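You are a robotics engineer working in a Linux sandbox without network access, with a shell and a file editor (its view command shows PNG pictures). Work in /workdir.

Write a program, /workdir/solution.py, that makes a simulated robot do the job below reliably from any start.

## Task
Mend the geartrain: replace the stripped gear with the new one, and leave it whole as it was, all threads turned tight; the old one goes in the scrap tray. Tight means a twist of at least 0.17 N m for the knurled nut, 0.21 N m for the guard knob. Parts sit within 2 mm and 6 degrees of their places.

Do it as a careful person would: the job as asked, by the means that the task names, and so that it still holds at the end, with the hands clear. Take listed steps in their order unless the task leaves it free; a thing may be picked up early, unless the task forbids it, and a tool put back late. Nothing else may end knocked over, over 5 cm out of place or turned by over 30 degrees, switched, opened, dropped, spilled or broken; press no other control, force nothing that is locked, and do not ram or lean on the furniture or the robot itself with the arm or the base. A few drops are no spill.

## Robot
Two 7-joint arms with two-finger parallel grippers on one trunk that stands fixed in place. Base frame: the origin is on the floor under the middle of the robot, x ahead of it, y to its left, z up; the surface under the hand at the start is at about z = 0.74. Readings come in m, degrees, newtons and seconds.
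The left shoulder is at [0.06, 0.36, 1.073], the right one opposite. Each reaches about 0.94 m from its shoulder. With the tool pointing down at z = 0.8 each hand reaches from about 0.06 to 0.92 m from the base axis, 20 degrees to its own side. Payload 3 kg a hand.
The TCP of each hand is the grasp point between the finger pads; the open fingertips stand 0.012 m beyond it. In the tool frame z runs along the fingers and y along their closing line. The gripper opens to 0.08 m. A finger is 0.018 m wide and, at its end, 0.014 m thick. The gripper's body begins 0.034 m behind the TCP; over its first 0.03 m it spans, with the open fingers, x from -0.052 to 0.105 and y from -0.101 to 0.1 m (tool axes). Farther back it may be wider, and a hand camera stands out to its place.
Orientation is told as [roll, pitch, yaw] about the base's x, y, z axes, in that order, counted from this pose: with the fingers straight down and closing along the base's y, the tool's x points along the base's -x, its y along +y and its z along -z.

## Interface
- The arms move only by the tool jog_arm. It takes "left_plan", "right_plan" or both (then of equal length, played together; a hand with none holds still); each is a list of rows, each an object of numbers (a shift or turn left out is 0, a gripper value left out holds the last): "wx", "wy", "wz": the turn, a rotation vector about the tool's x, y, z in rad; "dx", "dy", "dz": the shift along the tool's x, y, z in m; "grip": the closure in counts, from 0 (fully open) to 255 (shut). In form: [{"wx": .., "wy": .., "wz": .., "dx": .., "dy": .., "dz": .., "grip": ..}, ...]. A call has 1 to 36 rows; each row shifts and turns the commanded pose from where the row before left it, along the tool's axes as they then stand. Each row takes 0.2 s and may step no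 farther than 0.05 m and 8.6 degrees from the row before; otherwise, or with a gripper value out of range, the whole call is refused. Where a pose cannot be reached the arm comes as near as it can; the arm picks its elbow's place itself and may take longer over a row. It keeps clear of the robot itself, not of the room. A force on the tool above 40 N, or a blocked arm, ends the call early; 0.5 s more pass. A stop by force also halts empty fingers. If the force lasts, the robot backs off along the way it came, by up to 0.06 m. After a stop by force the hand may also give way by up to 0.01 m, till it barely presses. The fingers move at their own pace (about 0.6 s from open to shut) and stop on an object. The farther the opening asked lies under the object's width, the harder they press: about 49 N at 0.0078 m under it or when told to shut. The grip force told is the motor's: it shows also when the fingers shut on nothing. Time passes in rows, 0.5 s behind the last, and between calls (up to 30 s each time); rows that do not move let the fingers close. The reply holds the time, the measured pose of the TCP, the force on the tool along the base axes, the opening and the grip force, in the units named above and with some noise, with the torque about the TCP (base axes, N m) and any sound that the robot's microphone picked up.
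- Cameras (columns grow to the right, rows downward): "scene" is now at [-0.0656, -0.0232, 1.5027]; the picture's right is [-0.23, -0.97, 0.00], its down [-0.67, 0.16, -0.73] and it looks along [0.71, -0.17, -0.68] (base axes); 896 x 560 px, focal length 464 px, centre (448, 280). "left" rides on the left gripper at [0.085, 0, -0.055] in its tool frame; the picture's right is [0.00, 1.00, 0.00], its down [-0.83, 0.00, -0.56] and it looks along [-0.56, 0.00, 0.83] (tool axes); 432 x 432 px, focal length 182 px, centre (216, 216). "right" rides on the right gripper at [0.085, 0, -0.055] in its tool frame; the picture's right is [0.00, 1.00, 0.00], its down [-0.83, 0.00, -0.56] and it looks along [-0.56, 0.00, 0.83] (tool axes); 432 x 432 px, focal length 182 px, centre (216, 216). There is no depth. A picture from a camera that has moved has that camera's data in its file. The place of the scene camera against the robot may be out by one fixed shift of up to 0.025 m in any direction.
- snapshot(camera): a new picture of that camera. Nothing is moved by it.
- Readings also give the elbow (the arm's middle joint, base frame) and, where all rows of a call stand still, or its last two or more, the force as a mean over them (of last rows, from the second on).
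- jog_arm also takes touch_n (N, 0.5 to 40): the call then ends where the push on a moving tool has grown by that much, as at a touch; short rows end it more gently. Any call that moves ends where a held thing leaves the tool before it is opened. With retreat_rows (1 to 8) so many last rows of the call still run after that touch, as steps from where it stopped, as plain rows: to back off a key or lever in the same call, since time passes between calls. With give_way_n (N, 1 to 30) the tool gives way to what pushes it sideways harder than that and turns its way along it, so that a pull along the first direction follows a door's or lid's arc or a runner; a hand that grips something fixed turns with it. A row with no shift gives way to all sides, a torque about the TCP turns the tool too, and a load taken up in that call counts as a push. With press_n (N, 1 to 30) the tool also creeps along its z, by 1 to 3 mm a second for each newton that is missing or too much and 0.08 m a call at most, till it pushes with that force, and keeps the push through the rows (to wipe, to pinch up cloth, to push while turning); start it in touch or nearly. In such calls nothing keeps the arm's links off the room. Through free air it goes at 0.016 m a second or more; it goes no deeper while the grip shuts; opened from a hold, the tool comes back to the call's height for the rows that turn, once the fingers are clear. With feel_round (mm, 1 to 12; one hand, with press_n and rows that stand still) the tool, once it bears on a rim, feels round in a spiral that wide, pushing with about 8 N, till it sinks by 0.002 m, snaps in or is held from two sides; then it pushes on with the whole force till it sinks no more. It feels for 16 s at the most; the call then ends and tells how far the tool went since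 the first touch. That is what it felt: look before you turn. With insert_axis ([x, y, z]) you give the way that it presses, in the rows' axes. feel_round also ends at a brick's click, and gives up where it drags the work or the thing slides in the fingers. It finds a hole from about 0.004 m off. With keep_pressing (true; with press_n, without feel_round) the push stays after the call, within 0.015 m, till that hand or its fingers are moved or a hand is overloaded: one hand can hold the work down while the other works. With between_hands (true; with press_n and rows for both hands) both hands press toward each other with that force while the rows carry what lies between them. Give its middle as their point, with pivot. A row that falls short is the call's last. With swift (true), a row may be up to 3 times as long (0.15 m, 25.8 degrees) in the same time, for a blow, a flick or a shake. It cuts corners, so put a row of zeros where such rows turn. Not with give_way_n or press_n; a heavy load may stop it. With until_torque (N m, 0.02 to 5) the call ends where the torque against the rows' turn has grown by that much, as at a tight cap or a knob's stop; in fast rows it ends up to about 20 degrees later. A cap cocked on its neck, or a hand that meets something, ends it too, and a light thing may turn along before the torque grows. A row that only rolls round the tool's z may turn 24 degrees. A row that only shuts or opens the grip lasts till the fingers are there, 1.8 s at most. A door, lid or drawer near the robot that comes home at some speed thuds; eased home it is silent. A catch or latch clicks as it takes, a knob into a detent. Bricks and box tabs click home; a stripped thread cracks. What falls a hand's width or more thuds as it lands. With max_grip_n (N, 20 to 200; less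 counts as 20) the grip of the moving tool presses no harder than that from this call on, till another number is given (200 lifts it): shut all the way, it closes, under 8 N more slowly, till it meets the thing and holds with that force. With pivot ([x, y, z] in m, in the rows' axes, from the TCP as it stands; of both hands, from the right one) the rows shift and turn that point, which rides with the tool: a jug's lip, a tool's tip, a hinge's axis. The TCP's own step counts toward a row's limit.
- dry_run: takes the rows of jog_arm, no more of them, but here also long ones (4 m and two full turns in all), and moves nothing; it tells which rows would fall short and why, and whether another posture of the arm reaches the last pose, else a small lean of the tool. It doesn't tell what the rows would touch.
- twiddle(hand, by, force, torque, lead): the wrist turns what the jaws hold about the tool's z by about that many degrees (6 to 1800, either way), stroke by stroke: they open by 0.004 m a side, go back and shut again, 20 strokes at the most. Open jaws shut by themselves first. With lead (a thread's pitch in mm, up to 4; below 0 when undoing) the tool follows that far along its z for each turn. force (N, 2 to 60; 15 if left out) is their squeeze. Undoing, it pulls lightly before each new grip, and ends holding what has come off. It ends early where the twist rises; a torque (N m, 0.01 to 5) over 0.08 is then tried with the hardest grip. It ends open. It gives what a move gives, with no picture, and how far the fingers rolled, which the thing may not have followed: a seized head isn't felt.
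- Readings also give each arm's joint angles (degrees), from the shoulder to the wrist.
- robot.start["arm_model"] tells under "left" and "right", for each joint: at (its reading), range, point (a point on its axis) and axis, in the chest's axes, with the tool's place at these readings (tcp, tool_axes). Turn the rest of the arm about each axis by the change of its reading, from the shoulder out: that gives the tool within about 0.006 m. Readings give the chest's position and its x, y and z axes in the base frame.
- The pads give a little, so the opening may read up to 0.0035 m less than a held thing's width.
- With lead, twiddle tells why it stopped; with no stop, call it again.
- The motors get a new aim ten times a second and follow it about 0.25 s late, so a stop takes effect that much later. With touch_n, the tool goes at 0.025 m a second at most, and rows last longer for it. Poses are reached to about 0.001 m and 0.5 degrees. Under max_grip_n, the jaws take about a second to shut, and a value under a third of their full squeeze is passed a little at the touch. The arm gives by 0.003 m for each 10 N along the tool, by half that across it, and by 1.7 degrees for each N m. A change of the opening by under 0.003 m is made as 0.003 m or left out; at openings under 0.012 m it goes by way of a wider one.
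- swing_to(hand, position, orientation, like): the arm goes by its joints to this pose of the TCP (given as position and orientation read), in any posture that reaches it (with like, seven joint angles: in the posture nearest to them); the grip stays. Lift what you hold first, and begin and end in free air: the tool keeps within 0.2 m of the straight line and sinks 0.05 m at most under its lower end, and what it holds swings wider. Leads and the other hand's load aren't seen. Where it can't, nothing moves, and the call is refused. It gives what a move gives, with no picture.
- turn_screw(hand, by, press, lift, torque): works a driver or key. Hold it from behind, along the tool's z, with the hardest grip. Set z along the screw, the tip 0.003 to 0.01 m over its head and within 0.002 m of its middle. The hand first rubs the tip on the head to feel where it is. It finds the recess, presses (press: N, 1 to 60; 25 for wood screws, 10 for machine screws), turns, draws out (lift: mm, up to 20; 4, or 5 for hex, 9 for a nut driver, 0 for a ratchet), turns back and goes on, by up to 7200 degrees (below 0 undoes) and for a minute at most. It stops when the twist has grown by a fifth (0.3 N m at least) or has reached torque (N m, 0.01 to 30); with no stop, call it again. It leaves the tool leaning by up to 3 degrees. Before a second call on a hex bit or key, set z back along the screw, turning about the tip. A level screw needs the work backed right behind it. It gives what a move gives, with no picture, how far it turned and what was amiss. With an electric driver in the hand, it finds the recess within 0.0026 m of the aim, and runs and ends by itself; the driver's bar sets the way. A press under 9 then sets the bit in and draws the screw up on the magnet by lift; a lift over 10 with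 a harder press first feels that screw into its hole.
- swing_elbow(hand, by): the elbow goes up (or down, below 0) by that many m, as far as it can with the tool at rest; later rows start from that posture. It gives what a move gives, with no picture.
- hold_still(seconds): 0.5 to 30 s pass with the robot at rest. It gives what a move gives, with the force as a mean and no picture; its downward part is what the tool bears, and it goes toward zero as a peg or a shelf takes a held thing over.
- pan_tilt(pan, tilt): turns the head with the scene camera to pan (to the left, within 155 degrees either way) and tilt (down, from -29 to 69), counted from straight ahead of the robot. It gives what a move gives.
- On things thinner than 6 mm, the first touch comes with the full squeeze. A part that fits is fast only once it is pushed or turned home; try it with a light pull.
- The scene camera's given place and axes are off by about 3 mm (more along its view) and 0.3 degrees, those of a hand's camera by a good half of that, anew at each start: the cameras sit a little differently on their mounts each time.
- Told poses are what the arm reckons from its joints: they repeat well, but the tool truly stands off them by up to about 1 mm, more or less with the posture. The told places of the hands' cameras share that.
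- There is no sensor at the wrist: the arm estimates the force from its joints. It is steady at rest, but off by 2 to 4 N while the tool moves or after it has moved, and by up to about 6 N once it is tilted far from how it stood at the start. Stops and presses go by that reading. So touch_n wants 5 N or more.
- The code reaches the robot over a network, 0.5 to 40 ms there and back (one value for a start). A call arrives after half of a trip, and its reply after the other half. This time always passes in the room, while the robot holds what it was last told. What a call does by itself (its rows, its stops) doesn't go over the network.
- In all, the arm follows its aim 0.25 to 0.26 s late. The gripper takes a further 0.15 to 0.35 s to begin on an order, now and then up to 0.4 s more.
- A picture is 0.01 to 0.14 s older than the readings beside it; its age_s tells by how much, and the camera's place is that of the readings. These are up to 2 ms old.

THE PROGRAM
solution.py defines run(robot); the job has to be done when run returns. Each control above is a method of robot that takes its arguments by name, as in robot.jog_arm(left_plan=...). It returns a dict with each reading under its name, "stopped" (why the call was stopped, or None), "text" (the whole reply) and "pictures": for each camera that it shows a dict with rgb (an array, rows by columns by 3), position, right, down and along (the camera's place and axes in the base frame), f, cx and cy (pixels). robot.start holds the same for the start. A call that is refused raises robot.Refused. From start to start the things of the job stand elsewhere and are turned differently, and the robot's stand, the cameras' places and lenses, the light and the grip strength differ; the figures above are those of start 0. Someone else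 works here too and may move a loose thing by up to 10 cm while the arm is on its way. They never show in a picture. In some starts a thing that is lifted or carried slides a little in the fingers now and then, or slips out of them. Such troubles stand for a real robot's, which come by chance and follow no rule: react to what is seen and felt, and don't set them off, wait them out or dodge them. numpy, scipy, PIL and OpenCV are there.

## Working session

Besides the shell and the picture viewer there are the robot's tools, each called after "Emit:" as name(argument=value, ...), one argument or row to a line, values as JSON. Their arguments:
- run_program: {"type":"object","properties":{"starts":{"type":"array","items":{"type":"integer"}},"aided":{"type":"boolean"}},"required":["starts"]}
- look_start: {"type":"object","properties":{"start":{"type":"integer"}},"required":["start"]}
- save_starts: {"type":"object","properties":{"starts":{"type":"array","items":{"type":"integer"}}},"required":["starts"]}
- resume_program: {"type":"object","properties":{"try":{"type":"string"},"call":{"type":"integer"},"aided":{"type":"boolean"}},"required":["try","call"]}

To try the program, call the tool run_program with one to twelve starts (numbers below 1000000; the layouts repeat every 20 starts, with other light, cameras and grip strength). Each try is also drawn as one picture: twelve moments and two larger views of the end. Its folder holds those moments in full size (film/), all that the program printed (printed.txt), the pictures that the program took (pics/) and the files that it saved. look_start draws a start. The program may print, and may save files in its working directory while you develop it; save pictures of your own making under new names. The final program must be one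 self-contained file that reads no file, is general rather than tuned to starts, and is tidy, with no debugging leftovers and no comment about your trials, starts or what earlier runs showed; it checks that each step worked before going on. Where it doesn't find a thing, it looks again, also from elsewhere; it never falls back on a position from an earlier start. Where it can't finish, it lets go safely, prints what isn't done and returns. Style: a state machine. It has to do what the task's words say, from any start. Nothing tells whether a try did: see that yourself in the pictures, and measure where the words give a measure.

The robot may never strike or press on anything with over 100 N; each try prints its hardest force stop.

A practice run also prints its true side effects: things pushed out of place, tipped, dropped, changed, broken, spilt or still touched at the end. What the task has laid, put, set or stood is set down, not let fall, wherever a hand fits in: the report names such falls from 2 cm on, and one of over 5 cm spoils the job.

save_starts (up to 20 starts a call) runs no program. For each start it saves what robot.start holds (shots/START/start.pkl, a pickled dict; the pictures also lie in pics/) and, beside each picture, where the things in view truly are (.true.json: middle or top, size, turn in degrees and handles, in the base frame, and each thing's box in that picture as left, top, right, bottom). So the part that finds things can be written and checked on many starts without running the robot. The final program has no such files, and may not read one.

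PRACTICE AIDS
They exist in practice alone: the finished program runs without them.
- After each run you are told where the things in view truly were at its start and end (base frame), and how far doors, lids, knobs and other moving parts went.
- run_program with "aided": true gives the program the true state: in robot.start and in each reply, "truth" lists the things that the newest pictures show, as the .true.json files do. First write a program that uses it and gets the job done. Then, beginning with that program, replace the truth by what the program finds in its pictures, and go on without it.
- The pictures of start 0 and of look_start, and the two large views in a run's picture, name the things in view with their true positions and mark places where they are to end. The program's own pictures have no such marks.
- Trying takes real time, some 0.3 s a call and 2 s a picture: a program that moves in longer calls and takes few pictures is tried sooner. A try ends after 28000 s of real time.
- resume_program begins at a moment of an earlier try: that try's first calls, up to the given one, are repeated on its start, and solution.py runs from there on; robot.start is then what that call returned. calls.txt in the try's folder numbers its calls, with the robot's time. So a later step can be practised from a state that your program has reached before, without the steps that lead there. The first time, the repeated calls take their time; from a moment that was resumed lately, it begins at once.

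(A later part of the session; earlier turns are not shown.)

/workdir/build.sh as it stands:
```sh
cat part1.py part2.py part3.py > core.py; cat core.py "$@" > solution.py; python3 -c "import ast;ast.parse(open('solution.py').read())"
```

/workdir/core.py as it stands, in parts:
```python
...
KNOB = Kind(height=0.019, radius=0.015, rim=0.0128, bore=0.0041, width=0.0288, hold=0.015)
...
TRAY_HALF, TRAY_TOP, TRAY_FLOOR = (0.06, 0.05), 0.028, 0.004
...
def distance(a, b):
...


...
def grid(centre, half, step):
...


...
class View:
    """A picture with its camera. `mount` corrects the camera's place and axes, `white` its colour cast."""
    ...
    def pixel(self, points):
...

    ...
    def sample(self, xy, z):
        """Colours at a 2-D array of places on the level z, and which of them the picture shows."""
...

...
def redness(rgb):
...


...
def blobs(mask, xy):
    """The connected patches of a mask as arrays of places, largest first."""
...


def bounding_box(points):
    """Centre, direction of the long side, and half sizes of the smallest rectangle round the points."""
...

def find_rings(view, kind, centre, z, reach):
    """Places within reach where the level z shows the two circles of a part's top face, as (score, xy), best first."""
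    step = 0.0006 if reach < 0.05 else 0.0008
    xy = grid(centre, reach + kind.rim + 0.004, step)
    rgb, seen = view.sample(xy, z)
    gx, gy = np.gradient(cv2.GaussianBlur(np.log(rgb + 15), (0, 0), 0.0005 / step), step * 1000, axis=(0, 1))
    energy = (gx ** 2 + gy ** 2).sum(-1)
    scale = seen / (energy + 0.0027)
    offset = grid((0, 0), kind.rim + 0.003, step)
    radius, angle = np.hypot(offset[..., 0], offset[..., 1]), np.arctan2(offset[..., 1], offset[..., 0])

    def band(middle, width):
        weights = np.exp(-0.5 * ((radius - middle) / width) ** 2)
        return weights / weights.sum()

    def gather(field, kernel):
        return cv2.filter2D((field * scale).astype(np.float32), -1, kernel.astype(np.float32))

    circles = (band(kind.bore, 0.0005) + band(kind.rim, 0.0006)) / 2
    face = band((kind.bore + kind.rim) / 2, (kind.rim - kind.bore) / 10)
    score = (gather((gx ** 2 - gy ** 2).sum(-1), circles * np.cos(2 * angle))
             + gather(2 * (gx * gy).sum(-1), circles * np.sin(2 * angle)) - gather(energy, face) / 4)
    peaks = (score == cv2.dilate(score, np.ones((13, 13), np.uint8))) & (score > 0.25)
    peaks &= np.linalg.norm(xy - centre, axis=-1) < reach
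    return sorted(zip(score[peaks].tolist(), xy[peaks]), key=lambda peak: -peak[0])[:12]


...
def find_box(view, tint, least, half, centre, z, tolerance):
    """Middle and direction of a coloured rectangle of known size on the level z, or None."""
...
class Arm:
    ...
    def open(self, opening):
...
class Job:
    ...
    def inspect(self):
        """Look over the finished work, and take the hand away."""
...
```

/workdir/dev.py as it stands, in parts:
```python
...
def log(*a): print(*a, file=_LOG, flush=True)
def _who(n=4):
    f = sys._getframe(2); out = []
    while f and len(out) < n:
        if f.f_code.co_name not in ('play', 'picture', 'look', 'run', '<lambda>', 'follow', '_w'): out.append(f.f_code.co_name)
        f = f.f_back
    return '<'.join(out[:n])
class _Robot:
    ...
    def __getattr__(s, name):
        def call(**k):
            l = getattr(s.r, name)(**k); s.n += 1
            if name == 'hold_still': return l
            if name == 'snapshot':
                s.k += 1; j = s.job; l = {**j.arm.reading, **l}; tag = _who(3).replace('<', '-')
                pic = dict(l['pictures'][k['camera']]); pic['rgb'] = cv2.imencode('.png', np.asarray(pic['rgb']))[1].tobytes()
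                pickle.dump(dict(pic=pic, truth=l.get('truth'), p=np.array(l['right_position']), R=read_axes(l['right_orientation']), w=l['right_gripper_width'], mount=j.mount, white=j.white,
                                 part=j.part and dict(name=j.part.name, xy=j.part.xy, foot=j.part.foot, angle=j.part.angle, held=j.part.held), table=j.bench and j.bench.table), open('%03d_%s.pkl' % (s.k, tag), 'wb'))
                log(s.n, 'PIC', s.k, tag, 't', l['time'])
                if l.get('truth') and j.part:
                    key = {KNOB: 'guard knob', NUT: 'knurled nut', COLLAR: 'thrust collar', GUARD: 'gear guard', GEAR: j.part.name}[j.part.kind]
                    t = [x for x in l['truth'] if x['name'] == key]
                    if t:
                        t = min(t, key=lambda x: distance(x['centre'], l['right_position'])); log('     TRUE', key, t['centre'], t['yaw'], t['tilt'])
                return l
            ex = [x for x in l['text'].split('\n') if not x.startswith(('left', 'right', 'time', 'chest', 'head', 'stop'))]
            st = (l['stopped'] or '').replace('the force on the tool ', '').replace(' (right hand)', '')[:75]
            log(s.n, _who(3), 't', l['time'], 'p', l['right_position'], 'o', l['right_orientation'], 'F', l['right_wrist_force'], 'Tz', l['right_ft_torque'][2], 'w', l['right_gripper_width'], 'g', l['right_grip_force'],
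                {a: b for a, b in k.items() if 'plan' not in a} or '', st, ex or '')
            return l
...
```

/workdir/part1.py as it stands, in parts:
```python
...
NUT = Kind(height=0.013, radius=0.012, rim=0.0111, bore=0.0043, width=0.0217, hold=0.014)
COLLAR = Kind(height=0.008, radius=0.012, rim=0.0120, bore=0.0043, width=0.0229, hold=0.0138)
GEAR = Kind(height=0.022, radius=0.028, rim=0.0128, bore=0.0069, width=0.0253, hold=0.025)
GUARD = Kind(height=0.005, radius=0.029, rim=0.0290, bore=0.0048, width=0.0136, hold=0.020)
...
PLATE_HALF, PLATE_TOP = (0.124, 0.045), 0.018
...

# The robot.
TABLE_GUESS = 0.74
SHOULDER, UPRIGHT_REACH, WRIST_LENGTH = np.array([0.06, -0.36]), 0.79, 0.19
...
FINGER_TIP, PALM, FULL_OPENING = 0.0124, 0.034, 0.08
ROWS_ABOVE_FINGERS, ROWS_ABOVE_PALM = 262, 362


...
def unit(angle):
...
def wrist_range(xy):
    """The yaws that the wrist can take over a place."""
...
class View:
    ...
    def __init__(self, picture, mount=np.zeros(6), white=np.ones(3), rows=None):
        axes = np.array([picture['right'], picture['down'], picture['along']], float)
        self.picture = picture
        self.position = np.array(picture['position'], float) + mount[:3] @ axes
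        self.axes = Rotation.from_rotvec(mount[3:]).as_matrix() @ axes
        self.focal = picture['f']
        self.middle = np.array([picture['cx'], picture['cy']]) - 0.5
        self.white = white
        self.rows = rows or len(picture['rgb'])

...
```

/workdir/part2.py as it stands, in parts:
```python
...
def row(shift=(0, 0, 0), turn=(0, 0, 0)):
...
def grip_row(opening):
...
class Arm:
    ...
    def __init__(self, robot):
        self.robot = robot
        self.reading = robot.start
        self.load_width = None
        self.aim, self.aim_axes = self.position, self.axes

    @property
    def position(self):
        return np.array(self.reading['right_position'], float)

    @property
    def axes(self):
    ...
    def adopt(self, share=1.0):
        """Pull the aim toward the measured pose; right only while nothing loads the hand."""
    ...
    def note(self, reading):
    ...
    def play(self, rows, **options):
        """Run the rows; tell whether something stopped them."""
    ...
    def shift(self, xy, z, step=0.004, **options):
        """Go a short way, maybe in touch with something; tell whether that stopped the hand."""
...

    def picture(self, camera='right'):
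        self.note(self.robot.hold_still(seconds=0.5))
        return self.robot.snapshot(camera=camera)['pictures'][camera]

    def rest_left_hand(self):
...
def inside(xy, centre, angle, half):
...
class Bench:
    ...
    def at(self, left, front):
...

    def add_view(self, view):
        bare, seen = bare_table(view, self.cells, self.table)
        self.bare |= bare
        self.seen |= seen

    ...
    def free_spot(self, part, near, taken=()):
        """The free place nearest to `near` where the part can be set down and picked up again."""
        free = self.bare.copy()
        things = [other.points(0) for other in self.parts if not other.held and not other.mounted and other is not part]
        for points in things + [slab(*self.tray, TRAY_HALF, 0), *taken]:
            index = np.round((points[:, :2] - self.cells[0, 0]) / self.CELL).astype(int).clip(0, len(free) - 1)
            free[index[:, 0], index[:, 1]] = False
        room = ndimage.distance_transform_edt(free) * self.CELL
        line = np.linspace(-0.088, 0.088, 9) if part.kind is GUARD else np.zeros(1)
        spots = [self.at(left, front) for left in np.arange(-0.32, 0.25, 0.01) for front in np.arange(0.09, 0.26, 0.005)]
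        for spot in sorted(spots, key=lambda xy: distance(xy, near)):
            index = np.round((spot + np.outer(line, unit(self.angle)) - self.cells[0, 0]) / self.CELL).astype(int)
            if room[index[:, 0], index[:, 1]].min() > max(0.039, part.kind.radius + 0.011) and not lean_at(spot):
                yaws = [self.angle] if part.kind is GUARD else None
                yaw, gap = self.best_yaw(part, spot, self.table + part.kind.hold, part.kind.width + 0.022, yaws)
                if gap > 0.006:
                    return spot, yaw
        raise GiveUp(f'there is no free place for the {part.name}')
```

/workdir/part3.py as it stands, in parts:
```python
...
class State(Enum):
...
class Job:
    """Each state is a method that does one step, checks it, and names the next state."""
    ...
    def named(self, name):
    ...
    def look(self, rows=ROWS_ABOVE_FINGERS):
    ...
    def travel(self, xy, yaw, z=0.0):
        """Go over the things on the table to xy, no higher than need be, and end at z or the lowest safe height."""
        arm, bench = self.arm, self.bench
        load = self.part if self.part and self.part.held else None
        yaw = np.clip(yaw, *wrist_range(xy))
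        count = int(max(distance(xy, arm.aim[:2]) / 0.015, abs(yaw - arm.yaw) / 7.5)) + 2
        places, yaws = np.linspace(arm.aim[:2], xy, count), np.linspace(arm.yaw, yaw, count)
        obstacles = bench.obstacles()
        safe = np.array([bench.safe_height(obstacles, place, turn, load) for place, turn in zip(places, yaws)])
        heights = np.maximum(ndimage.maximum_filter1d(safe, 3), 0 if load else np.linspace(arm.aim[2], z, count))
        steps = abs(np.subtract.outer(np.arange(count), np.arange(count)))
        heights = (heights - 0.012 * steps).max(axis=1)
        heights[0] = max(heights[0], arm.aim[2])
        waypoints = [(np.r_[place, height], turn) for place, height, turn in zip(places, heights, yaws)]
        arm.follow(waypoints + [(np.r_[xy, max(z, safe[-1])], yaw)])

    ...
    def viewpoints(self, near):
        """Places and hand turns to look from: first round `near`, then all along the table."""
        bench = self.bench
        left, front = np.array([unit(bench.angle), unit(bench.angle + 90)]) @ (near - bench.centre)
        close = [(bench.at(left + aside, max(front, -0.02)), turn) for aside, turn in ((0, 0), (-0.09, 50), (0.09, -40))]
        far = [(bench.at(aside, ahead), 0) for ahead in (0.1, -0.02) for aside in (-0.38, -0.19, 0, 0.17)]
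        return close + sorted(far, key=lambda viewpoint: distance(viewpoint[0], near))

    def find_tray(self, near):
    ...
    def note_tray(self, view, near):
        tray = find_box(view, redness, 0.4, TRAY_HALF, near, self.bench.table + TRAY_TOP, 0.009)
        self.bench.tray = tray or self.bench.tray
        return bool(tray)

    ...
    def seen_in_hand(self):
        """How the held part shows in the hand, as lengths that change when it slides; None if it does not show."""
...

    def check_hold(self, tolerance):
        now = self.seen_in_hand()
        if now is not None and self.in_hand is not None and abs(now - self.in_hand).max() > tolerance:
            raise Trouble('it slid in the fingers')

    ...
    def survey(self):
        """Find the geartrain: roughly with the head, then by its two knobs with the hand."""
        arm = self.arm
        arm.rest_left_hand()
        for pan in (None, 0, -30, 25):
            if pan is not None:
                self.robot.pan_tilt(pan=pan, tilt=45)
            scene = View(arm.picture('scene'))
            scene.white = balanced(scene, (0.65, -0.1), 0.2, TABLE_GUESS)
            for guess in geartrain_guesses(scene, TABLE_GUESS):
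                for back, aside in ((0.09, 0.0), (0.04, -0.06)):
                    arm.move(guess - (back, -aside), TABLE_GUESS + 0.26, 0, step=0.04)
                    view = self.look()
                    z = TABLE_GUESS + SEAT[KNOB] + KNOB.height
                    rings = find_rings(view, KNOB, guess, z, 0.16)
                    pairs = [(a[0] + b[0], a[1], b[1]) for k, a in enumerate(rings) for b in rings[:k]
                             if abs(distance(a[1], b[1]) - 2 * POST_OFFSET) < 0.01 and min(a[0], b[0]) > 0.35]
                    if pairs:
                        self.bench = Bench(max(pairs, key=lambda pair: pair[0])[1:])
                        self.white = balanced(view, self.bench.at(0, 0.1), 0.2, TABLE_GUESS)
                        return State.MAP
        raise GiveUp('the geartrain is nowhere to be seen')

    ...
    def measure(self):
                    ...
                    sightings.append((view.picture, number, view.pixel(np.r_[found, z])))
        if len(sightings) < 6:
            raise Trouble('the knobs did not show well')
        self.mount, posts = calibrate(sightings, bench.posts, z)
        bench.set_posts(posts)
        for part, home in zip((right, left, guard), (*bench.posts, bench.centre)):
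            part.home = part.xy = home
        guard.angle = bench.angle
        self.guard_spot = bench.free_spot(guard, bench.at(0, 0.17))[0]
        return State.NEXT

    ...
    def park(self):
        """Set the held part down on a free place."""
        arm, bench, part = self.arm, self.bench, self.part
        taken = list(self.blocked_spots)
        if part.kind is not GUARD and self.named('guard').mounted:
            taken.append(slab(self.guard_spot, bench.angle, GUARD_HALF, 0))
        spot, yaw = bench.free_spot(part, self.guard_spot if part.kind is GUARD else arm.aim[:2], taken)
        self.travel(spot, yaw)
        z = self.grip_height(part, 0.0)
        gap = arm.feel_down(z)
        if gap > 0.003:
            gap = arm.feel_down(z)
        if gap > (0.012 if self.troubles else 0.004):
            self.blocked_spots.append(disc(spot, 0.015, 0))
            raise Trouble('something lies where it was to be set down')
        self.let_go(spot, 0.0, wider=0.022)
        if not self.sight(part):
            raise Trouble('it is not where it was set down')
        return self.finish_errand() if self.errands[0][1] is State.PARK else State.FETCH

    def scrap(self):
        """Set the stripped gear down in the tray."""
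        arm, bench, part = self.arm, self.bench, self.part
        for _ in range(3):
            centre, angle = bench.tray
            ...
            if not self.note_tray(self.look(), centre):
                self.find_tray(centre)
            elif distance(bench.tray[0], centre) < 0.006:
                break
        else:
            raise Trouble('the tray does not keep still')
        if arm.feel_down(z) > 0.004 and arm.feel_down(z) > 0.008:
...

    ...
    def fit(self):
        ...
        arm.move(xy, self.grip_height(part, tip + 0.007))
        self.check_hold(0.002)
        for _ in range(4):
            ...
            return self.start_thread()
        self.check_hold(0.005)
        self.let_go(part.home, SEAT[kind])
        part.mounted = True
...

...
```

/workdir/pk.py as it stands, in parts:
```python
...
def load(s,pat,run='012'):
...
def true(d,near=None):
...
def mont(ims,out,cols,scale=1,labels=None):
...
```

View /workdir/view/a.png

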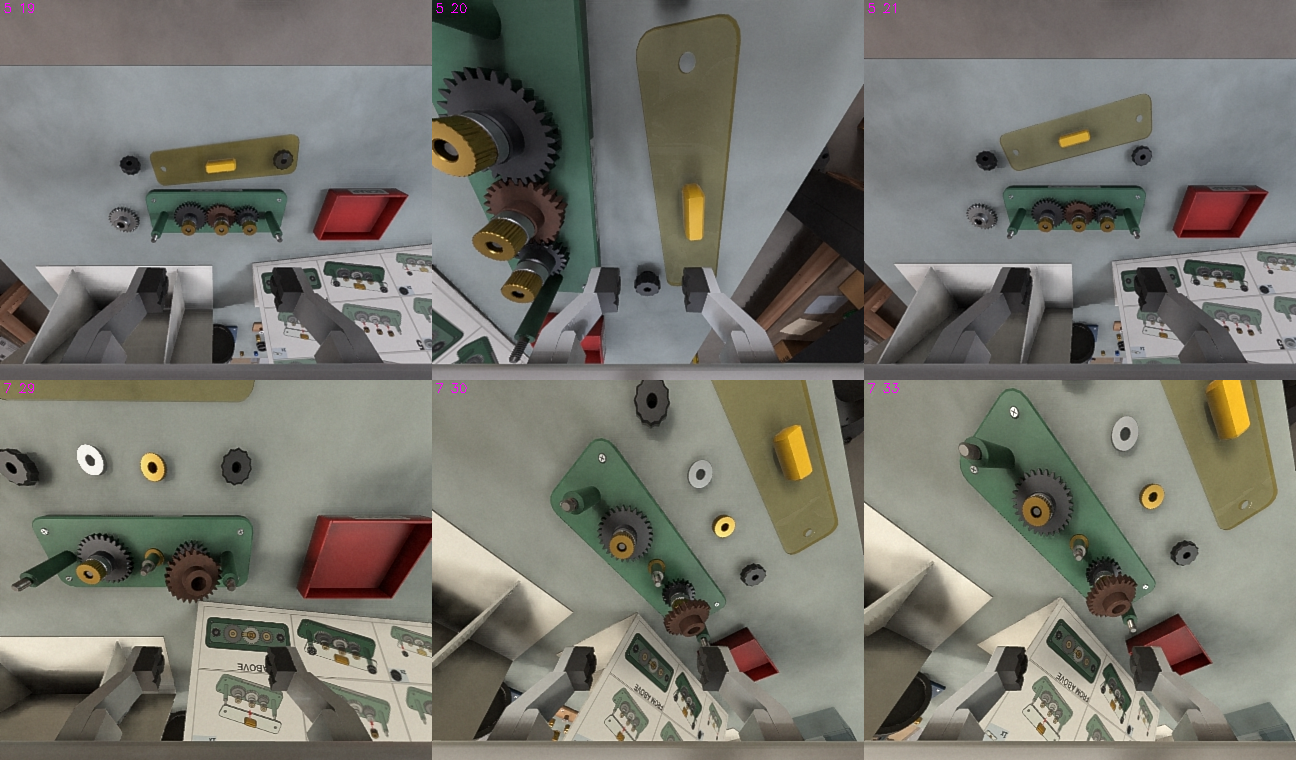

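```bash
cd /workdir && cat > hist.py <<'E'
# hist.py run start name : changes of loose things
from pk import *
run,s=sys.argv[1:3];names=sys.argv[3:]
last={}
for f in sorted(glob.glob(f'runs/{run}_start{s}/*.pkl')):
    d=pickle.load(open(f,'rb'))
    for t in d['truth'] or []:
        if t['name'] in names:
            key=(t['name'],tuple(t['centre']),t['tilt'])
            if key not in last: last[key]=1;print(f.split('/')[-1][:30],d['part'] and d['part']['name'],t['name'],t['centre'],t['yaw'],t['tilt'])
E
python3 hist.py 012 5 'guard knob'; python3 hist.py 012 9 'guard knob'; python3 hist.py 012 13 'guard knob'; cat > u5.py <<'E'
from pk import *
ims=[];lab=[]
for s,ks in ((5,(73,74,75)),(9,(83,84,85))):
    for k in ks:
        f,d=load(s,f'{k:03d}*')[0];ims.append(d['pic']['rgb'][:330]);lab.append(f'{s} {k} '+f.split('/')[-1][4:20])
mont(ims,'a.png',3,1,lab)
E
python3 u5.py; grep -A12 "STATE pick left knob" runs/012_start9/log.txt | grep -E "PIC|TRUE|spot" | cut -c1-120 | head -30
```

```text
001_survey--module>-_run_code. None guard knob [0.715, -0.084, 0.829] -90.0 0
001_survey--module>-_run_code. None guard knob [0.715, -0.276, 0.829] -90.0 0
014_seen_in_hand-lift_off-unsc right knob guard knob [0.715, -0.276, 0.842] -47.0 0
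015_sight-park--module>.pkl right knob guard knob [0.625, -0.3, 0.749] 175.0 0
016_seen_in_hand-lift_off-unsc left knob guard knob [0.717, -0.085, 0.841] -49.0 0
017_sight-park--module>.pkl left knob guard knob [0.624, -0.08, 0.749] 148.0 0
019_look_over-search--module>. guard guard knob [0.616, -0.077, 0.75] 152.0 5
019_look_over-search--module>. guard guard knob [0.625, -0.315, 0.753] -20.0 48
020_sight-pick--module>.pkl guard guard knob [0.616, -0.075, 0.749] 153.0 0
001_survey--module>-_run_code. None guard knob [0.715, -0.034, 0.829] -90.0 0
001_survey--module>-_run_code. None guard knob [0.715, -0.226, 0.829] -90.0 0
014_seen_in_hand-lift_off-unsc right knob guard knob [0.714, -0.226, 0.841] -50.0 0
015_sight-park--module>.pkl right knob guard knob [0.624, -0.231, 0.749] 163.0 0
016_seen_in_hand-lift_off-unsc left knob guard knob [0.715, -0.035, 0.841] -48.0 0
017_sight-park--module>.pkl left knob guard knob [0.624, -0.03, 0.749] 145.0 0
074_seen_in_hand-lift_off-pick right knob guard knob [0.624, -0.231, 0.75] 163.0 0
075_seen_in_hand-check_hold-fi right knob guard knob [0.715, -0.226, 0.847] -45.0 0
080_seen_in_hand-check_hold-fi right knob guard knob [0.714, -0.226, 0.847] -46.0 0
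096_seen_in_hand-lift_off-pick left knob guard knob [0.624, -0.03, 0.75] 145.0 0
097_seen_in_hand-check_hold-fi left knob guard knob [0.713, -0.034, 0.847] -49.0 0
001_survey--module>-_run_code. None guard knob [0.715, 0.066, 0.829] -90.0 0
001_survey--module>-_run_code. None guard knob [0.715, -0.126, 0.829] -90.0 0
014_seen_in_hand-lift_off-unsc right knob guard knob [0.716, -0.126, 0.841] -48.0 0
015_sight-park--module>.pkl right knob guard knob [0.625, -0.131, 0.749] 153.0 0
016_seen_in_hand-lift_off-unsc left knob guard knob [0.715, 0.066, 0.841] -46.0 0
017_sight-park--module>.pkl left knob guard knob [0.627, 0.07, 0.749] 141.0 0
062_seen_in_hand-lift_off-pick right knob guard knob [0.625, -0.131, 0.75] 153.0 0
063_seen_in_hand-check_hold-fi right knob guard knob [0.717, -0.126, 0.848] -48.0 0
067_seen_in_hand-lift_off-pick left knob guard knob [0.627, 0.069, 0.75] 141.0 0
068_seen_in_hand-check_hold-fi left knob guard knob [0.717, 0.066, 0.849] -45.0 0
580 PIC 82 sight-pick--module> t 916.7
     TRUE guard knob [0.624, -0.03, 0.749] 145.0 0
   > spot_part (0.5553958415985107, array([ 0.62333943, -0.03044396]), 0.0)
583 PIC 83 sight-pick--module> t 919.9
     TRUE guard knob [0.624, -0.03, 0.749] 145.0 0
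   > spot_part None
593 PIC 85 sight-pick--module> t 930.6
     TRUE guard knob [0.624, -0.03, 0.749] 145.0 0
   > spot_part (0.5200885534286499, array([ 0.62281763, -0.03079446]), 0.0)
596 PIC 86 sight-pick--module> t 933.8
     TRUE guard knob [0.624, -0.03, 0.749] 145.0 0
   > spot_part None
606 PIC 88 sight-pick--module> t 944.9
     TRUE guard knob [0.624, -0.03, 0.749] 145.0 0
   > spot_part (0.5411309599876404, array([ 0.62341059, -0.03048487]), 0.0)
609 PIC 89 sight-pick--module> t 948.0
     TRUE guard knob [0.624, -0.03, 0.749] 145.0 0
   > spot_part None
619 PIC 91 sight-pick--module> t 959.1
     TRUE guard knob [0.624, -0.03, 0.749] 145.0 0
   > spot_part (0.5748266577720642, array([ 0.6230848 , -0.03030536]), 0.0)
622 PIC 92 sight-pick--module> t 962.2
     TRUE guard knob [0.624, -0.03, 0.749] 145.0 0
   > spot_part None
632 PIC 94 sight-pick--module> t 973.2
     TRUE guard knob [0.624, -0.03, 0.749] 145.0 0
   > spot_part (0.533991813659668, array([ 0.6232661, -0.0304961]), 0.0)
635 PIC 95 sight-pick--module> t 976.3
     TRUE guard knob [0.624, -0.03, 0.749] 145.0 0
   > spot_part (0.3331354558467865, array([ 0.62257176, -0.03043901]), 0.0)
```

View /workdir/view/a.png

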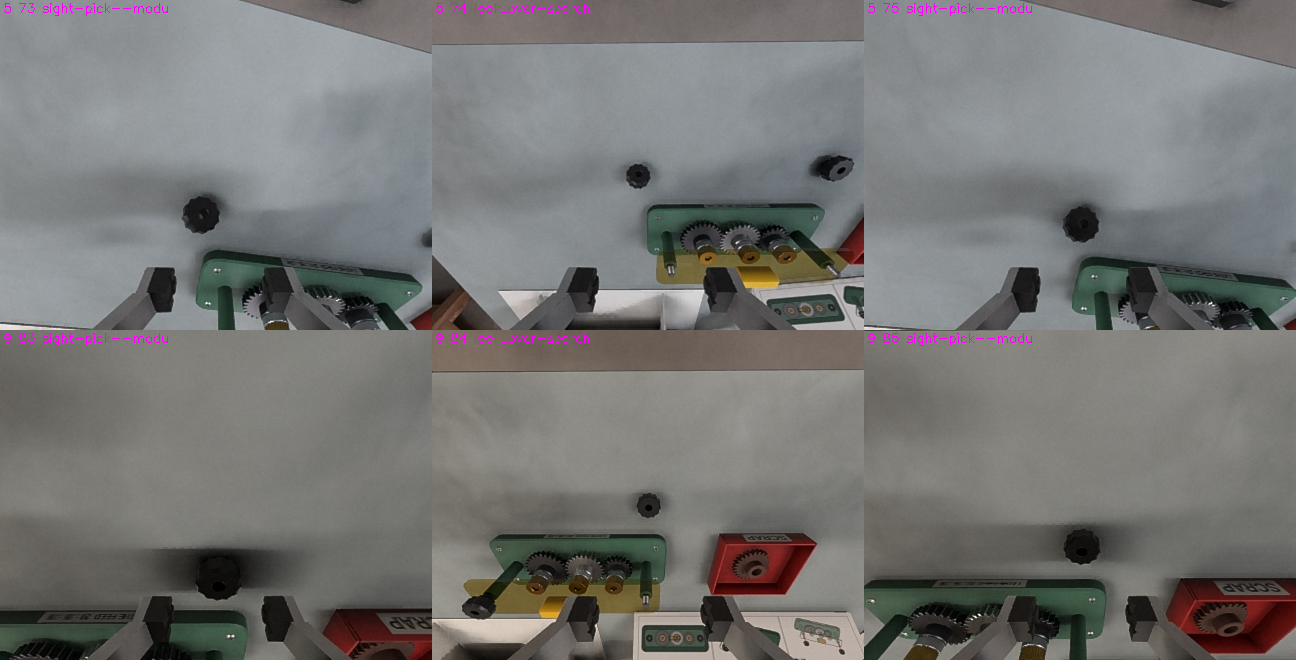

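```bash
cd /workdir && grep -E "note_tray|travel<scrap" runs/012_start19/log.txt | cut -c1-110 | sed -n 4,14p; cat > u6.py <<'E'
from pk import *
from core import *
np.set_printoptions(suppress=True,linewidth=200,precision=4)
ims=[];lab=[]
for s in (19,9,2):
  for f,d in load(s,'*scrap-*')[:3]:
    v=View(d['pic'],d['mount'],d['white'],262);t=[x for x in d['truth'] if x['name']=='scrap tray'][0]['centre']
    xy=grid(t[:2],0.3,0.0015);rgb,seen=v.sample(xy,d['table']+TRAY_TOP)
    b=bounding_box(blobs((redness(rgb)>.4)&seen,xy)[0]);print(s,f[-25:],d['p'],b[0]-t[:2],round(b[1],1),b[2])
    if s==19: ims.append(d['pic']['rgb'][:380]);lab.append(f[-25:])
mont(ims,'a.png',3,1,lab)
E
python3 u6.py
```

```text
236 travel<scrap<<module> t 433.9 p [0.7151, 0.1269, 0.8596] o [3.8, -7.3, 10.0] F [-1.4, -1.2, -2.6] Tz -0.17
   > note_tray False
   > note_tray True
242 travel<scrap<<module> t 441.5 p [0.7159, 0.1281, 0.8607] o [3.6, -7.3, 9.6] F [-0.5, -0.8, -3.8] Tz -0.24 
   > note_tray False
   > note_tray True
248 travel<scrap<<module> t 449.3 p [0.7171, 0.1276, 0.8601] o [4.0, -7.5, 9.4] F [-0.8, -0.1, -1.9] Tz -0.12 
   > note_tray False
   > note_tray True
274 travel<scrap<<module> t 480.8 p [0.7166, 0.1277, 0.8601] o [3.6, -7.3, 9.8] F [-1.2, 0.6, -2.0] Tz -0.2 w 
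   > note_tray FalseTraceback (most recent call last):
  File "/workdir/u6.py", line 7, in <module>
    v=View(d['pic'],d['mount'],d['white'],262);t=[x for x in d['truth'] if x['name']=='scrap tray'][0]['centre']
                                                 ~~~~~~~~~~~~~~~~~~~~~~~~~~~~~~~~~~~~~~~~~~~~~~~~~~~~~^^^^^^^^^^
KeyError: 'centre'
```

View /workdir/view/a.png

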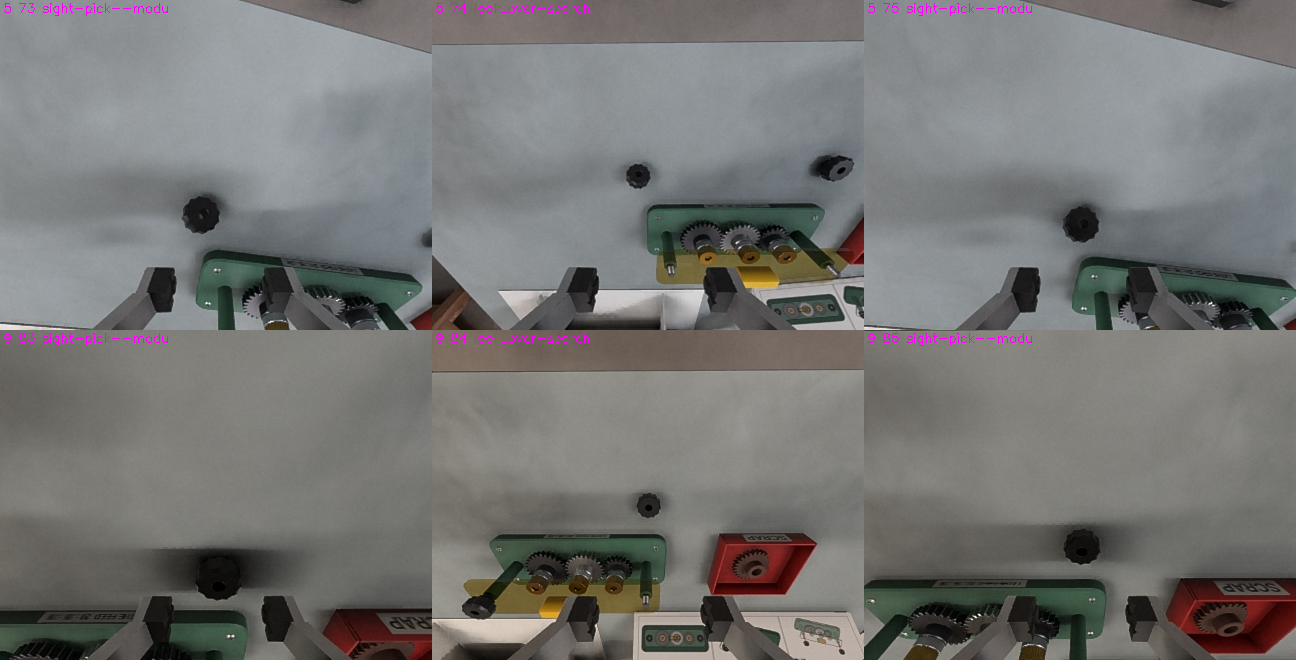

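```bash
cd /workdir && sed -i "s/if x\['name'\]=='scrap tray'\]/if x['name']=='scrap tray' and 'centre' in x]/" u6.py && sed -i "s/for s in (19,9,2)/for s in (19,9)/" u6.py && python3 u6.py && python3 -c "
from pk import *
ims=[d['pic']['rgb'][:380] for f,d in load(19,'*scrap-*')[:2]]
mont(ims,'a.png',2,1)"
```

```text
19 ap--module>-_run_code.pkl [0.7154 0.127  0.8606] [0.006  0.0007] 0.0 [0.06   0.0592]
19 ap--module>-_run_code.pkl [0.7158 0.1284 0.8606] [0.0068 0.0008] 0.0 [0.0607 0.0592]
19 ap--module>-_run_code.pkl [0.7168 0.1278 0.8601] [0.0075 0.0007] 0.0 [0.0615 0.0592]
9 ap--module>-_run_code.pkl [0.7125 0.1275 0.8598] [ 0.0039 -0.0002] -89.2 [0.0595 0.0587]
9 ap--module>-_run_code.pkl [0.7138 0.1276 0.86  ] [ 0.0047 -0.0003] -89.2 [0.0596 0.0595]
9 ap--module>-_run_code.pkl [0.7133 0.1269 0.861 ] [ 0.0015 -0.0008] -90.0 [0.0592 0.057 ]
```

View /workdir/view/a.png

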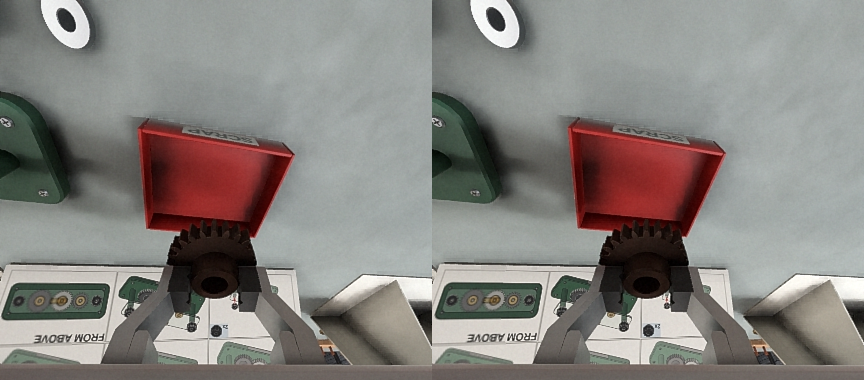

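```bash
cd /workdir && cat > u6.py <<'E'
from pk import *
from core import *
import core
np.set_printoptions(suppress=True,linewidth=200,precision=2)
S=(0,1,2,5,6,7,9,10,11,13,17,19)
res={}
for s in S:
  t=[x for x in load(s,'001*')[0][1]['truth'] if x['name']=='scrap tray'][0];t=t.get('centre') or t['top']
  for f,d in load(s,'*scrap--m*')+load(s,'*is_scrapped*')+load(s,'*map*')[1:2]:
    v=View(d['pic'],d['mount'],d['white'],262);kind='map' if 'map' in f else 'in' if 'is_' in f else 'held'
    for th in (.4,.6,.7,.8,.9):
        r=find_box(v,redness,th,TRAY_HALF,np.array(t[:2]),d['table']+TRAY_TOP,0.009)
        res.setdefault((kind,th),[]).append(np.nan if r is None else distance(r[0],t[:2])*1e3)
for k,v in sorted(res.items()): print(k,len(v),'miss',np.isnan(v).sum(),'mean %.1f max %.1f'%(np.nanmean(v),np.nanmax(v)))
out={}
for s in S:
  for f,d in load(s,'*sight-p*'):
    p=d['part']
    if 'knob' not in p['name']: continue
    t=true(d)
    if t['tilt']>3: continue
    v=View(d['pic'],d['mount'],d['white'],262);z=d['table']+.019
    import inspect
    src=inspect.getsource(find_rings).replace('score > 0.25','score > 0.05')
    for name,a,b in (('cur','15','0.0027'),('b','5','0.0027'),('c','5','0.005'),('d','10','0.0015')):
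        g=dict(core.__dict__);exec(src.replace('rgb + 15','rgb + '+a).replace('0.0027',b),g)
        r=g['find_rings'](v,KNOB,np.array(t['centre'][:2]),z,0.02)
        good=[x[0] for x in r if distance(x[1],t['centre'][:2])<.003];bad=[x[0] for x in r if distance(x[1],t['centre'][:2])>=.003]
        out.setdefault((name,'low' if d['p'][2]<.79 else 'high'),[]).append((max(good,default=0),max(bad,default=0)))
for k,v in sorted(out.items()): v=np.array(v);print(k,len(v),np.percentile(v[:,0],(0,10,50)),'bad',v[:,1].max().round(2))
E
python3 u6.py
```

```text
('held', 0.4) 25 miss 13 mean 2.1 max 4.6
('held', 0.6) 25 miss 2 mean 1.5 max 3.7
('held', 0.7) 25 miss 2 mean 1.5 max 3.9
('held', 0.8) 25 miss 3 mean 1.1 max 2.4
('held', 0.9) 25 miss 5 mean 1.0 max 2.4
('in', 0.4) 11 miss 0 mean 1.8 max 3.1
('in', 0.6) 11 miss 0 mean 1.5 max 2.9
('in', 0.7) 11 miss 0 mean 1.3 max 3.1
('in', 0.8) 11 miss 0 mean 1.4 max 2.4
('in', 0.9) 11 miss 1 mean 1.4 max 2.4
('map', 0.4) 12 miss 0 mean 3.3 max 6.0
('map', 0.6) 12 miss 0 mean 3.0 max 6.0
('map', 0.7) 12 miss 0 mean 3.0 max 6.0
('map', 0.8) 12 miss 0 mean 3.0 max 5.2
('map', 0.9) 12 miss 0 mean 2.1 max 4.7
('b', 'high') 30 [0.47 0.51 0.57] bad 0.21
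('b', 'low') 59 [0.23 0.29 0.42] bad 0.25
('c', 'high') 30 [0.49 0.54 0.6 ] bad 0.22
('c', 'low') 59 [0.25 0.31 0.43] bad 0.24
('cur', 'high') 30 [0.49 0.54 0.6 ] bad 0.22
('cur', 'low') 59 [0.25 0.31 0.43] bad 0.25
('d', 'high') 30 [0.46 0.5  0.56] bad 0.2
('d', 'low') 59 [0.23 0.28 0.41] bad 0.26
```

```bash
cd /workdir && cat > u7.py <<'E'
from pk import *
from core import *
ims=[];lab=[]
def crop(d,c,half=.03):
    v=View(d['pic'],d['mount'],d['white']);px=v.pixel(np.array(c));r=half*182/np.linalg.norm(v.position-c)*1.2
    if not(10<px[0]<420 and 10<px[1]<350): return None
    M=np.array([[r/100,0,px[0]-r],[0,r/100,px[1]-r]])
    im=cv2.warpAffine(d['pic']['rgb'],M,(200,200),flags=cv2.INTER_CUBIC|cv2.WARP_INVERSE_MAP)
    return (255*(im/255.)**.6).astype(np.uint8),np.linalg.norm(v.position-c)
L=[]
for f,d in load(5,'*'):
    k=int(f.split('/')[-1][:3])
    if 19<=k<=73:
        r=crop(d,np.array([.625,-.315,.753]),.022)
        if r: L.append((r[1],k,r[0]))
for dist,k,im in sorted(L,key=lambda x:x[0])[:12]: ims.append(im);lab.append(f'{k} {dist:.2f}')
for f,d in load(2,'*measure*')[1:3]+load(2,'*lift_off-unsc*')[:1]+load(2,'*sight-park*')[:4]:
    t=[x for x in d['truth'] if x['name'] in ('guard knob','knurled nut','gear guard')];t=min(t,key=lambda x:distance(x['centre'],d['p']))
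    r=crop(d,np.array(t['centre']),.022);ims.append(r[0]);lab.append(t['name'])
mont(ims[:18],'a.png',6,1,lab)
print([ (x['name'],x.get('size'),x.get('handles')) for x in d['truth']])
E
python3 u7.py
```

```text
[('small gear', [0.044, 0.044, 0.022], None), ('new gear', [0.056, 0.056, 0.022], None), ('thrust collar', [0.024, 0.024, 0.008], None), ('large gear', [0.06, 0.06, 0.022], None), ('thrust collar', [0.024, 0.024, 0.008], None), ('gear guard', [0.226, 0.058, 0.027], None), ('knurled nut', [0.023, 0.023, 0.013], None), ('knurled nut', [0.023, 0.023, 0.013], None), ('knurled nut', [0.023, 0.023, 0.013], None), ('guard knob', [0.03, 0.03, 0.019], None), ('guard knob', [0.03, 0.03, 0.019], None), ('stripped gear', [0.056, 0.055, 0.022], None), ('scrap tray', [0.11, 0.09], None), ('scrap tray', [0.12, 0.1, 0.028], None), ('pump leaflet', [0.42, 0.193, 0.265], None), ('gear leaflet', [0.42, 0.193, 0.265], None)]
```

View /workdir/view/a.png

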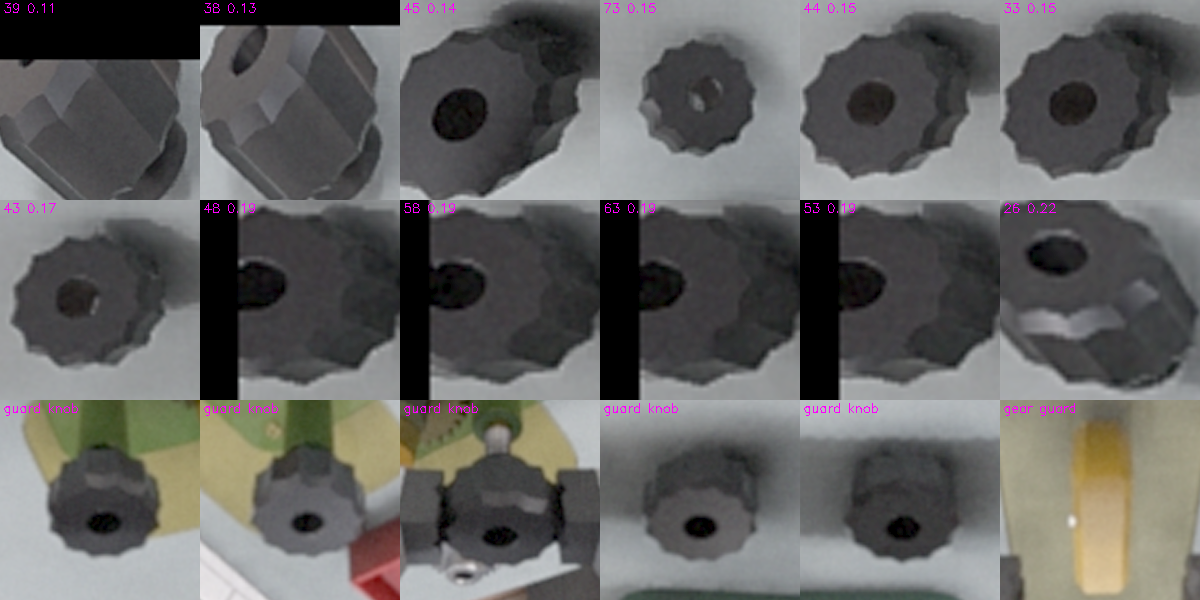

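```bash
cd /workdir && python3 - <<'E'
import re
def sub(f,a,b):
    s=open(f).read();assert s.count(a)==1,(f,a,s.count(a));open(f,'w').write(s.replace(a,b))
sub('part2.py',"""        self.aim, self.aim_axes = self.position, self.axes

    @property
    def position""","""        self.aim, self.aim_axes = self.position, self.axes
        picture = robot.start['pictures']['right']
        self.camera = np.array([picture['position'] - self.position, *(picture[key] for key in CAMERA_AXES)]) @ self.axes

    @property
    def position""")
sub('part2.py',"""    def picture(self, camera='right'):
        self.note(self.robot.hold_still(seconds=0.5))
        return self.robot.snapshot(camera=camera)['pictures'][camera]
""","""    def picture(self):
        \"\"\"A picture from the hand, with the camera placed by the pose of the tool that it rides on.\"\"\"
        self.note(self.robot.hold_still(seconds=0.5))
        picture = self.robot.snapshot(camera='right')['pictures']['right']
        place, *axes = self.camera @ self.axes.T
        return {**picture, 'position': self.position + place, **dict(zip(CAMERA_AXES, axes))}
""")
sub('part1.py',"ROWS_ABOVE_FINGERS, ROWS_ABOVE_PALM = 262, 362\n","CAMERA_AXES = ('right', 'down', 'along')\nROWS_ABOVE_FINGERS, ROWS_ABOVE_PALM = 262, 362\n")
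sub('part1.py',"np.array([picture['right'], picture['down'], picture['along']], float)","np.array([picture[key] for key in CAMERA_AXES], float)")
sub('part1.py',"# The robot.\n","# Parts are carried along a lane in front of the geartrain, and parked in a row in front of that.\nLANE, PARKING_ROW = 0.08, 0.165\n\n# The robot.\n")
sub('part3.py',"scene = View(arm.picture('scene'))","scene = View(self.robot.snapshot(camera='scene')['pictures']['scene'])")
sub('part2.py',"""    def add_view(self, view):""","""    def local(self, xy):
        \"\"\"How far a place lies to the left and in front of the geartrain's middle.\"\"\"
        return np.array([unit(self.angle), unit(self.angle + 90)]) @ (xy - self.centre)

    def by_lane(self, start, goal):
        \"\"\"Corners of the way for a carried part, which keeps it over bare table as long as can be.\"\"\"
        if distance(start, goal) < 0.04:
            return [start, goal]
        return [start, self.at(self.local(start)[0], LANE), self.at(self.local(goal)[0], LANE), goal]

    def add_view(self, view):""")
sub('part2.py',"for spot in sorted(spots, key=lambda xy: distance(xy, near)):","for spot in sorted(spots, key=lambda xy: distance(xy, near) + 0.2 * (self.local(xy)[1] < LANE + 0.05)):")
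sub('part3.py',"""        count = int(max(distance(xy, arm.aim[:2]) / 0.015, abs(yaw - arm.yaw) / 7.5)) + 2
        places, yaws = np.linspace(arm.aim[:2], xy, count), np.linspace(arm.yaw, yaw, count)
""","""        corners = np.array(bench.by_lane(arm.aim[:2], xy) if load else [arm.aim[:2], xy])
        lengths = np.r_[0, np.linalg.norm(np.diff(corners, axis=0), axis=1).cumsum()]
        count = int(max(lengths[-1] / 0.015, abs(yaw - arm.yaw) / 7.5)) + 2
        places = np.column_stack([np.interp(np.linspace(0, lengths[-1], count), lengths, axis) for axis in corners.T])
        yaws = np.linspace(arm.yaw, yaw, count)
""")
sub('part3.py',"left, front = np.array([unit(bench.angle), unit(bench.angle + 90)]) @ (near - bench.centre)","left, front = bench.local(near)")
sub('part3.py',"redness, 0.4, TRAY_HALF","redness, 0.65, TRAY_HALF")
sub('part3.py',"bench.free_spot(guard, bench.at(0, 0.17))[0]","bench.free_spot(guard, bench.at(0, PARKING_ROW))[0]")
sub('part3.py',"spot, yaw = bench.free_spot(part, self.guard_spot if part.kind is GUARD else arm.aim[:2], taken)",
 "near = self.guard_spot if part.kind is GUARD else bench.at(bench.local(arm.aim[:2])[0], PARKING_ROW)\n        spot, yaw = bench.free_spot(part, near, taken)")
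sub('part3.py',"""                self.find_tray(centre)
            elif distance(bench.tray[0], centre) < 0.006:
                break
""","""                self.find_tray(centre)
                self.travel(xy, yaw)
            if distance(bench.tray[0], centre) < 0.008:
                break
""")
sub('part3.py',"""    def check_hold(self, tolerance):
        now = self.seen_in_hand()
        if now is not None and self.in_hand is not None and abs(now - self.in_hand).max() > tolerance:
""","""    def check_hold(self):
        now = self.seen_in_hand()
        if self.in_hand is not None and (self.troubles < 3 if now is None else abs(now - self.in_hand).max() > 0.002):
""")
sub('part3.py',"self.check_hold(0.002)","self.check_hold()")
sub('part3.py',"        self.check_hold(0.005)\n","")
# dev: log the rigid picture
s=open('dev.py').read()
s=s.replace("pic = dict(l['pictures'][k['camera']]); pic['rgb']","pic = dict(l['pictures'][k['camera']])\n                if k['camera'] == 'right':\n                    c = j.arm.camera @ j.arm.axes.T; pic.update(position=j.arm.position + c[0], right=c[1], down=c[2], along=c[3])\n                pic['rgb']")
s=s.replace("tag = _who(3).replace('<', '-')","tag = getattr(j, 'tag', None) or _who(3).replace('<', '-')").replace("'follow', '_w')","'follow', '_w', '<module>', '_run_code', '<listcomp>')")
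open('dev.py','w').write(s)
E
cat > collect.py <<'E'

# ======================= DROP DATA =======================
def _collect(j):
    rng = np.random.default_rng(int(abs(j.robot.start['right_position'][0]) * 1e6 + j.robot.start['pictures']['right']['rgb'].sum()))
    def upto(states):
        while j.state not in states: j.state = getattr(j, j.state.name.lower())()
    def drop(name):
        arm, bench, part = j.arm, j.bench, j.part
        reach = {KNOB: (0.008, 0.055), NUT: (0.005, 0.05), COLLAR: (0.005, 0.05), GEAR: (0.008, 0.065), GUARD: (0.006, 0.07)}[part.kind]
        v = rng.uniform(*reach); xy = part.home + v * unit(bench.angle + 90)
        j.travel(xy, arm.yaw if part.kind is not GUARD else bench.angle)
        arm.load_width = None; arm.play([grip_row(part.kind.width + 0.02), row(), row()]); part.held = False
        arm.shift(arm.aim[:2], max(arm.aim[2] + 0.02, bench.table + 0.15), step=0.015); arm.open(0.08)
        part.xy, part.foot = bench.at(0.3, 0.3), 0.0
        j.tag = 'high_' + name.replace(' ', '')
        low, high = wrist_range(xy)
        for yaw in (high, (low + high) / 2, low):
            j.travel(xy, yaw, bench.table + 0.2); j.look()
        key = {KNOB: 'guard knob', NUT: 'knurled nut', COLLAR: 'thrust collar', GUARD: 'gear guard', GEAR: name}[part.kind]
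        t = [x for x in j.robot.last_truth if x['name'] == key and not any(distance(x['centre'], o) < 0.004 for o in j.seen_before)
             and not (part.kind in (NUT, COLLAR) and any(distance(x['centre'][:2], s[0]) < 0.003 for s in bench.shafts))
             and not (name == 'right knob' and distance(x['centre'][:2], bench.posts[1]) < 0.003)]
        if not t: print(name, 'v %.3f' % v, 'not in view'); j.tag = None; return
        t = t[0]; j.seen_before.append(t['centre']); c = np.array(t['centre'])
        print(name, 'v %.0f' % (v * 1e3), '->', (bench.local(c[:2]) * 1e3).round().astype(int).tolist(), 'z %.0f' % ((c[2] - 0.74) * 1e3), 'tilt', t['tilt'])
        log('DROP', name, t)
        place = c[:2] + rng.uniform(-0.01, 0.01, 2); j.tag = 'close_' + name.replace(' ', ''); part.xy = place; part.foot = max(0, c[2] - 0.74 + 0.015 - part.kind.height)
        low, high = wrist_range(place)
        on_train = inside(place, bench.centre, bench.angle, np.add(PLATE_HALF, 0.02))
        for yaw in np.linspace(low, high, 4):
            j.travel(place - 0.02 * unit(yaw), yaw, bench.table + (0.15 if part.kind is GUARD else 0.125 if on_train else 0.075)); j.look()
        part.xy = c[:2]; j.tag = None
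    j.state, j.seen_before = State.SURVEY, []
    for name in ('right knob', 'left knob', 'guard', 'nut', 'collar', 'stripped gear', 'new gear', 'guard'):
        try:
            j.errands = [(name, State.PARK)] * 2; j.part = None
            if j.state is not State.SURVEY: j.state = State.NEXT
            upto((State.PARK,))
            if name == 'guard' and not j.named('nut'): j.park()
            else: drop(name)
        except Trouble as e:
            print(name, 'trouble', e); j.tag = None; j.arm.adopt(); j.arm.load_width = None
            if j.part: j.part.held = False
            j.arm.open(0.06); j.arm.shift(j.arm.aim[:2], 0.9); j.state = State.NEXT
def run(robot):
    r = _Robot(robot); j = Job(r); r.job = j
    try: _collect(j)
    except Exception: print(traceback.format_exc()[-400:]); log(traceback.format_exc())
E
sed -i "s/                s.k += 1; j = s.job;/                s.last_truth = l.get('truth'); s.k += 1; j = s.job;/" dev.py && sh build.sh dev.py collect.py
```

```text
(no output)
```

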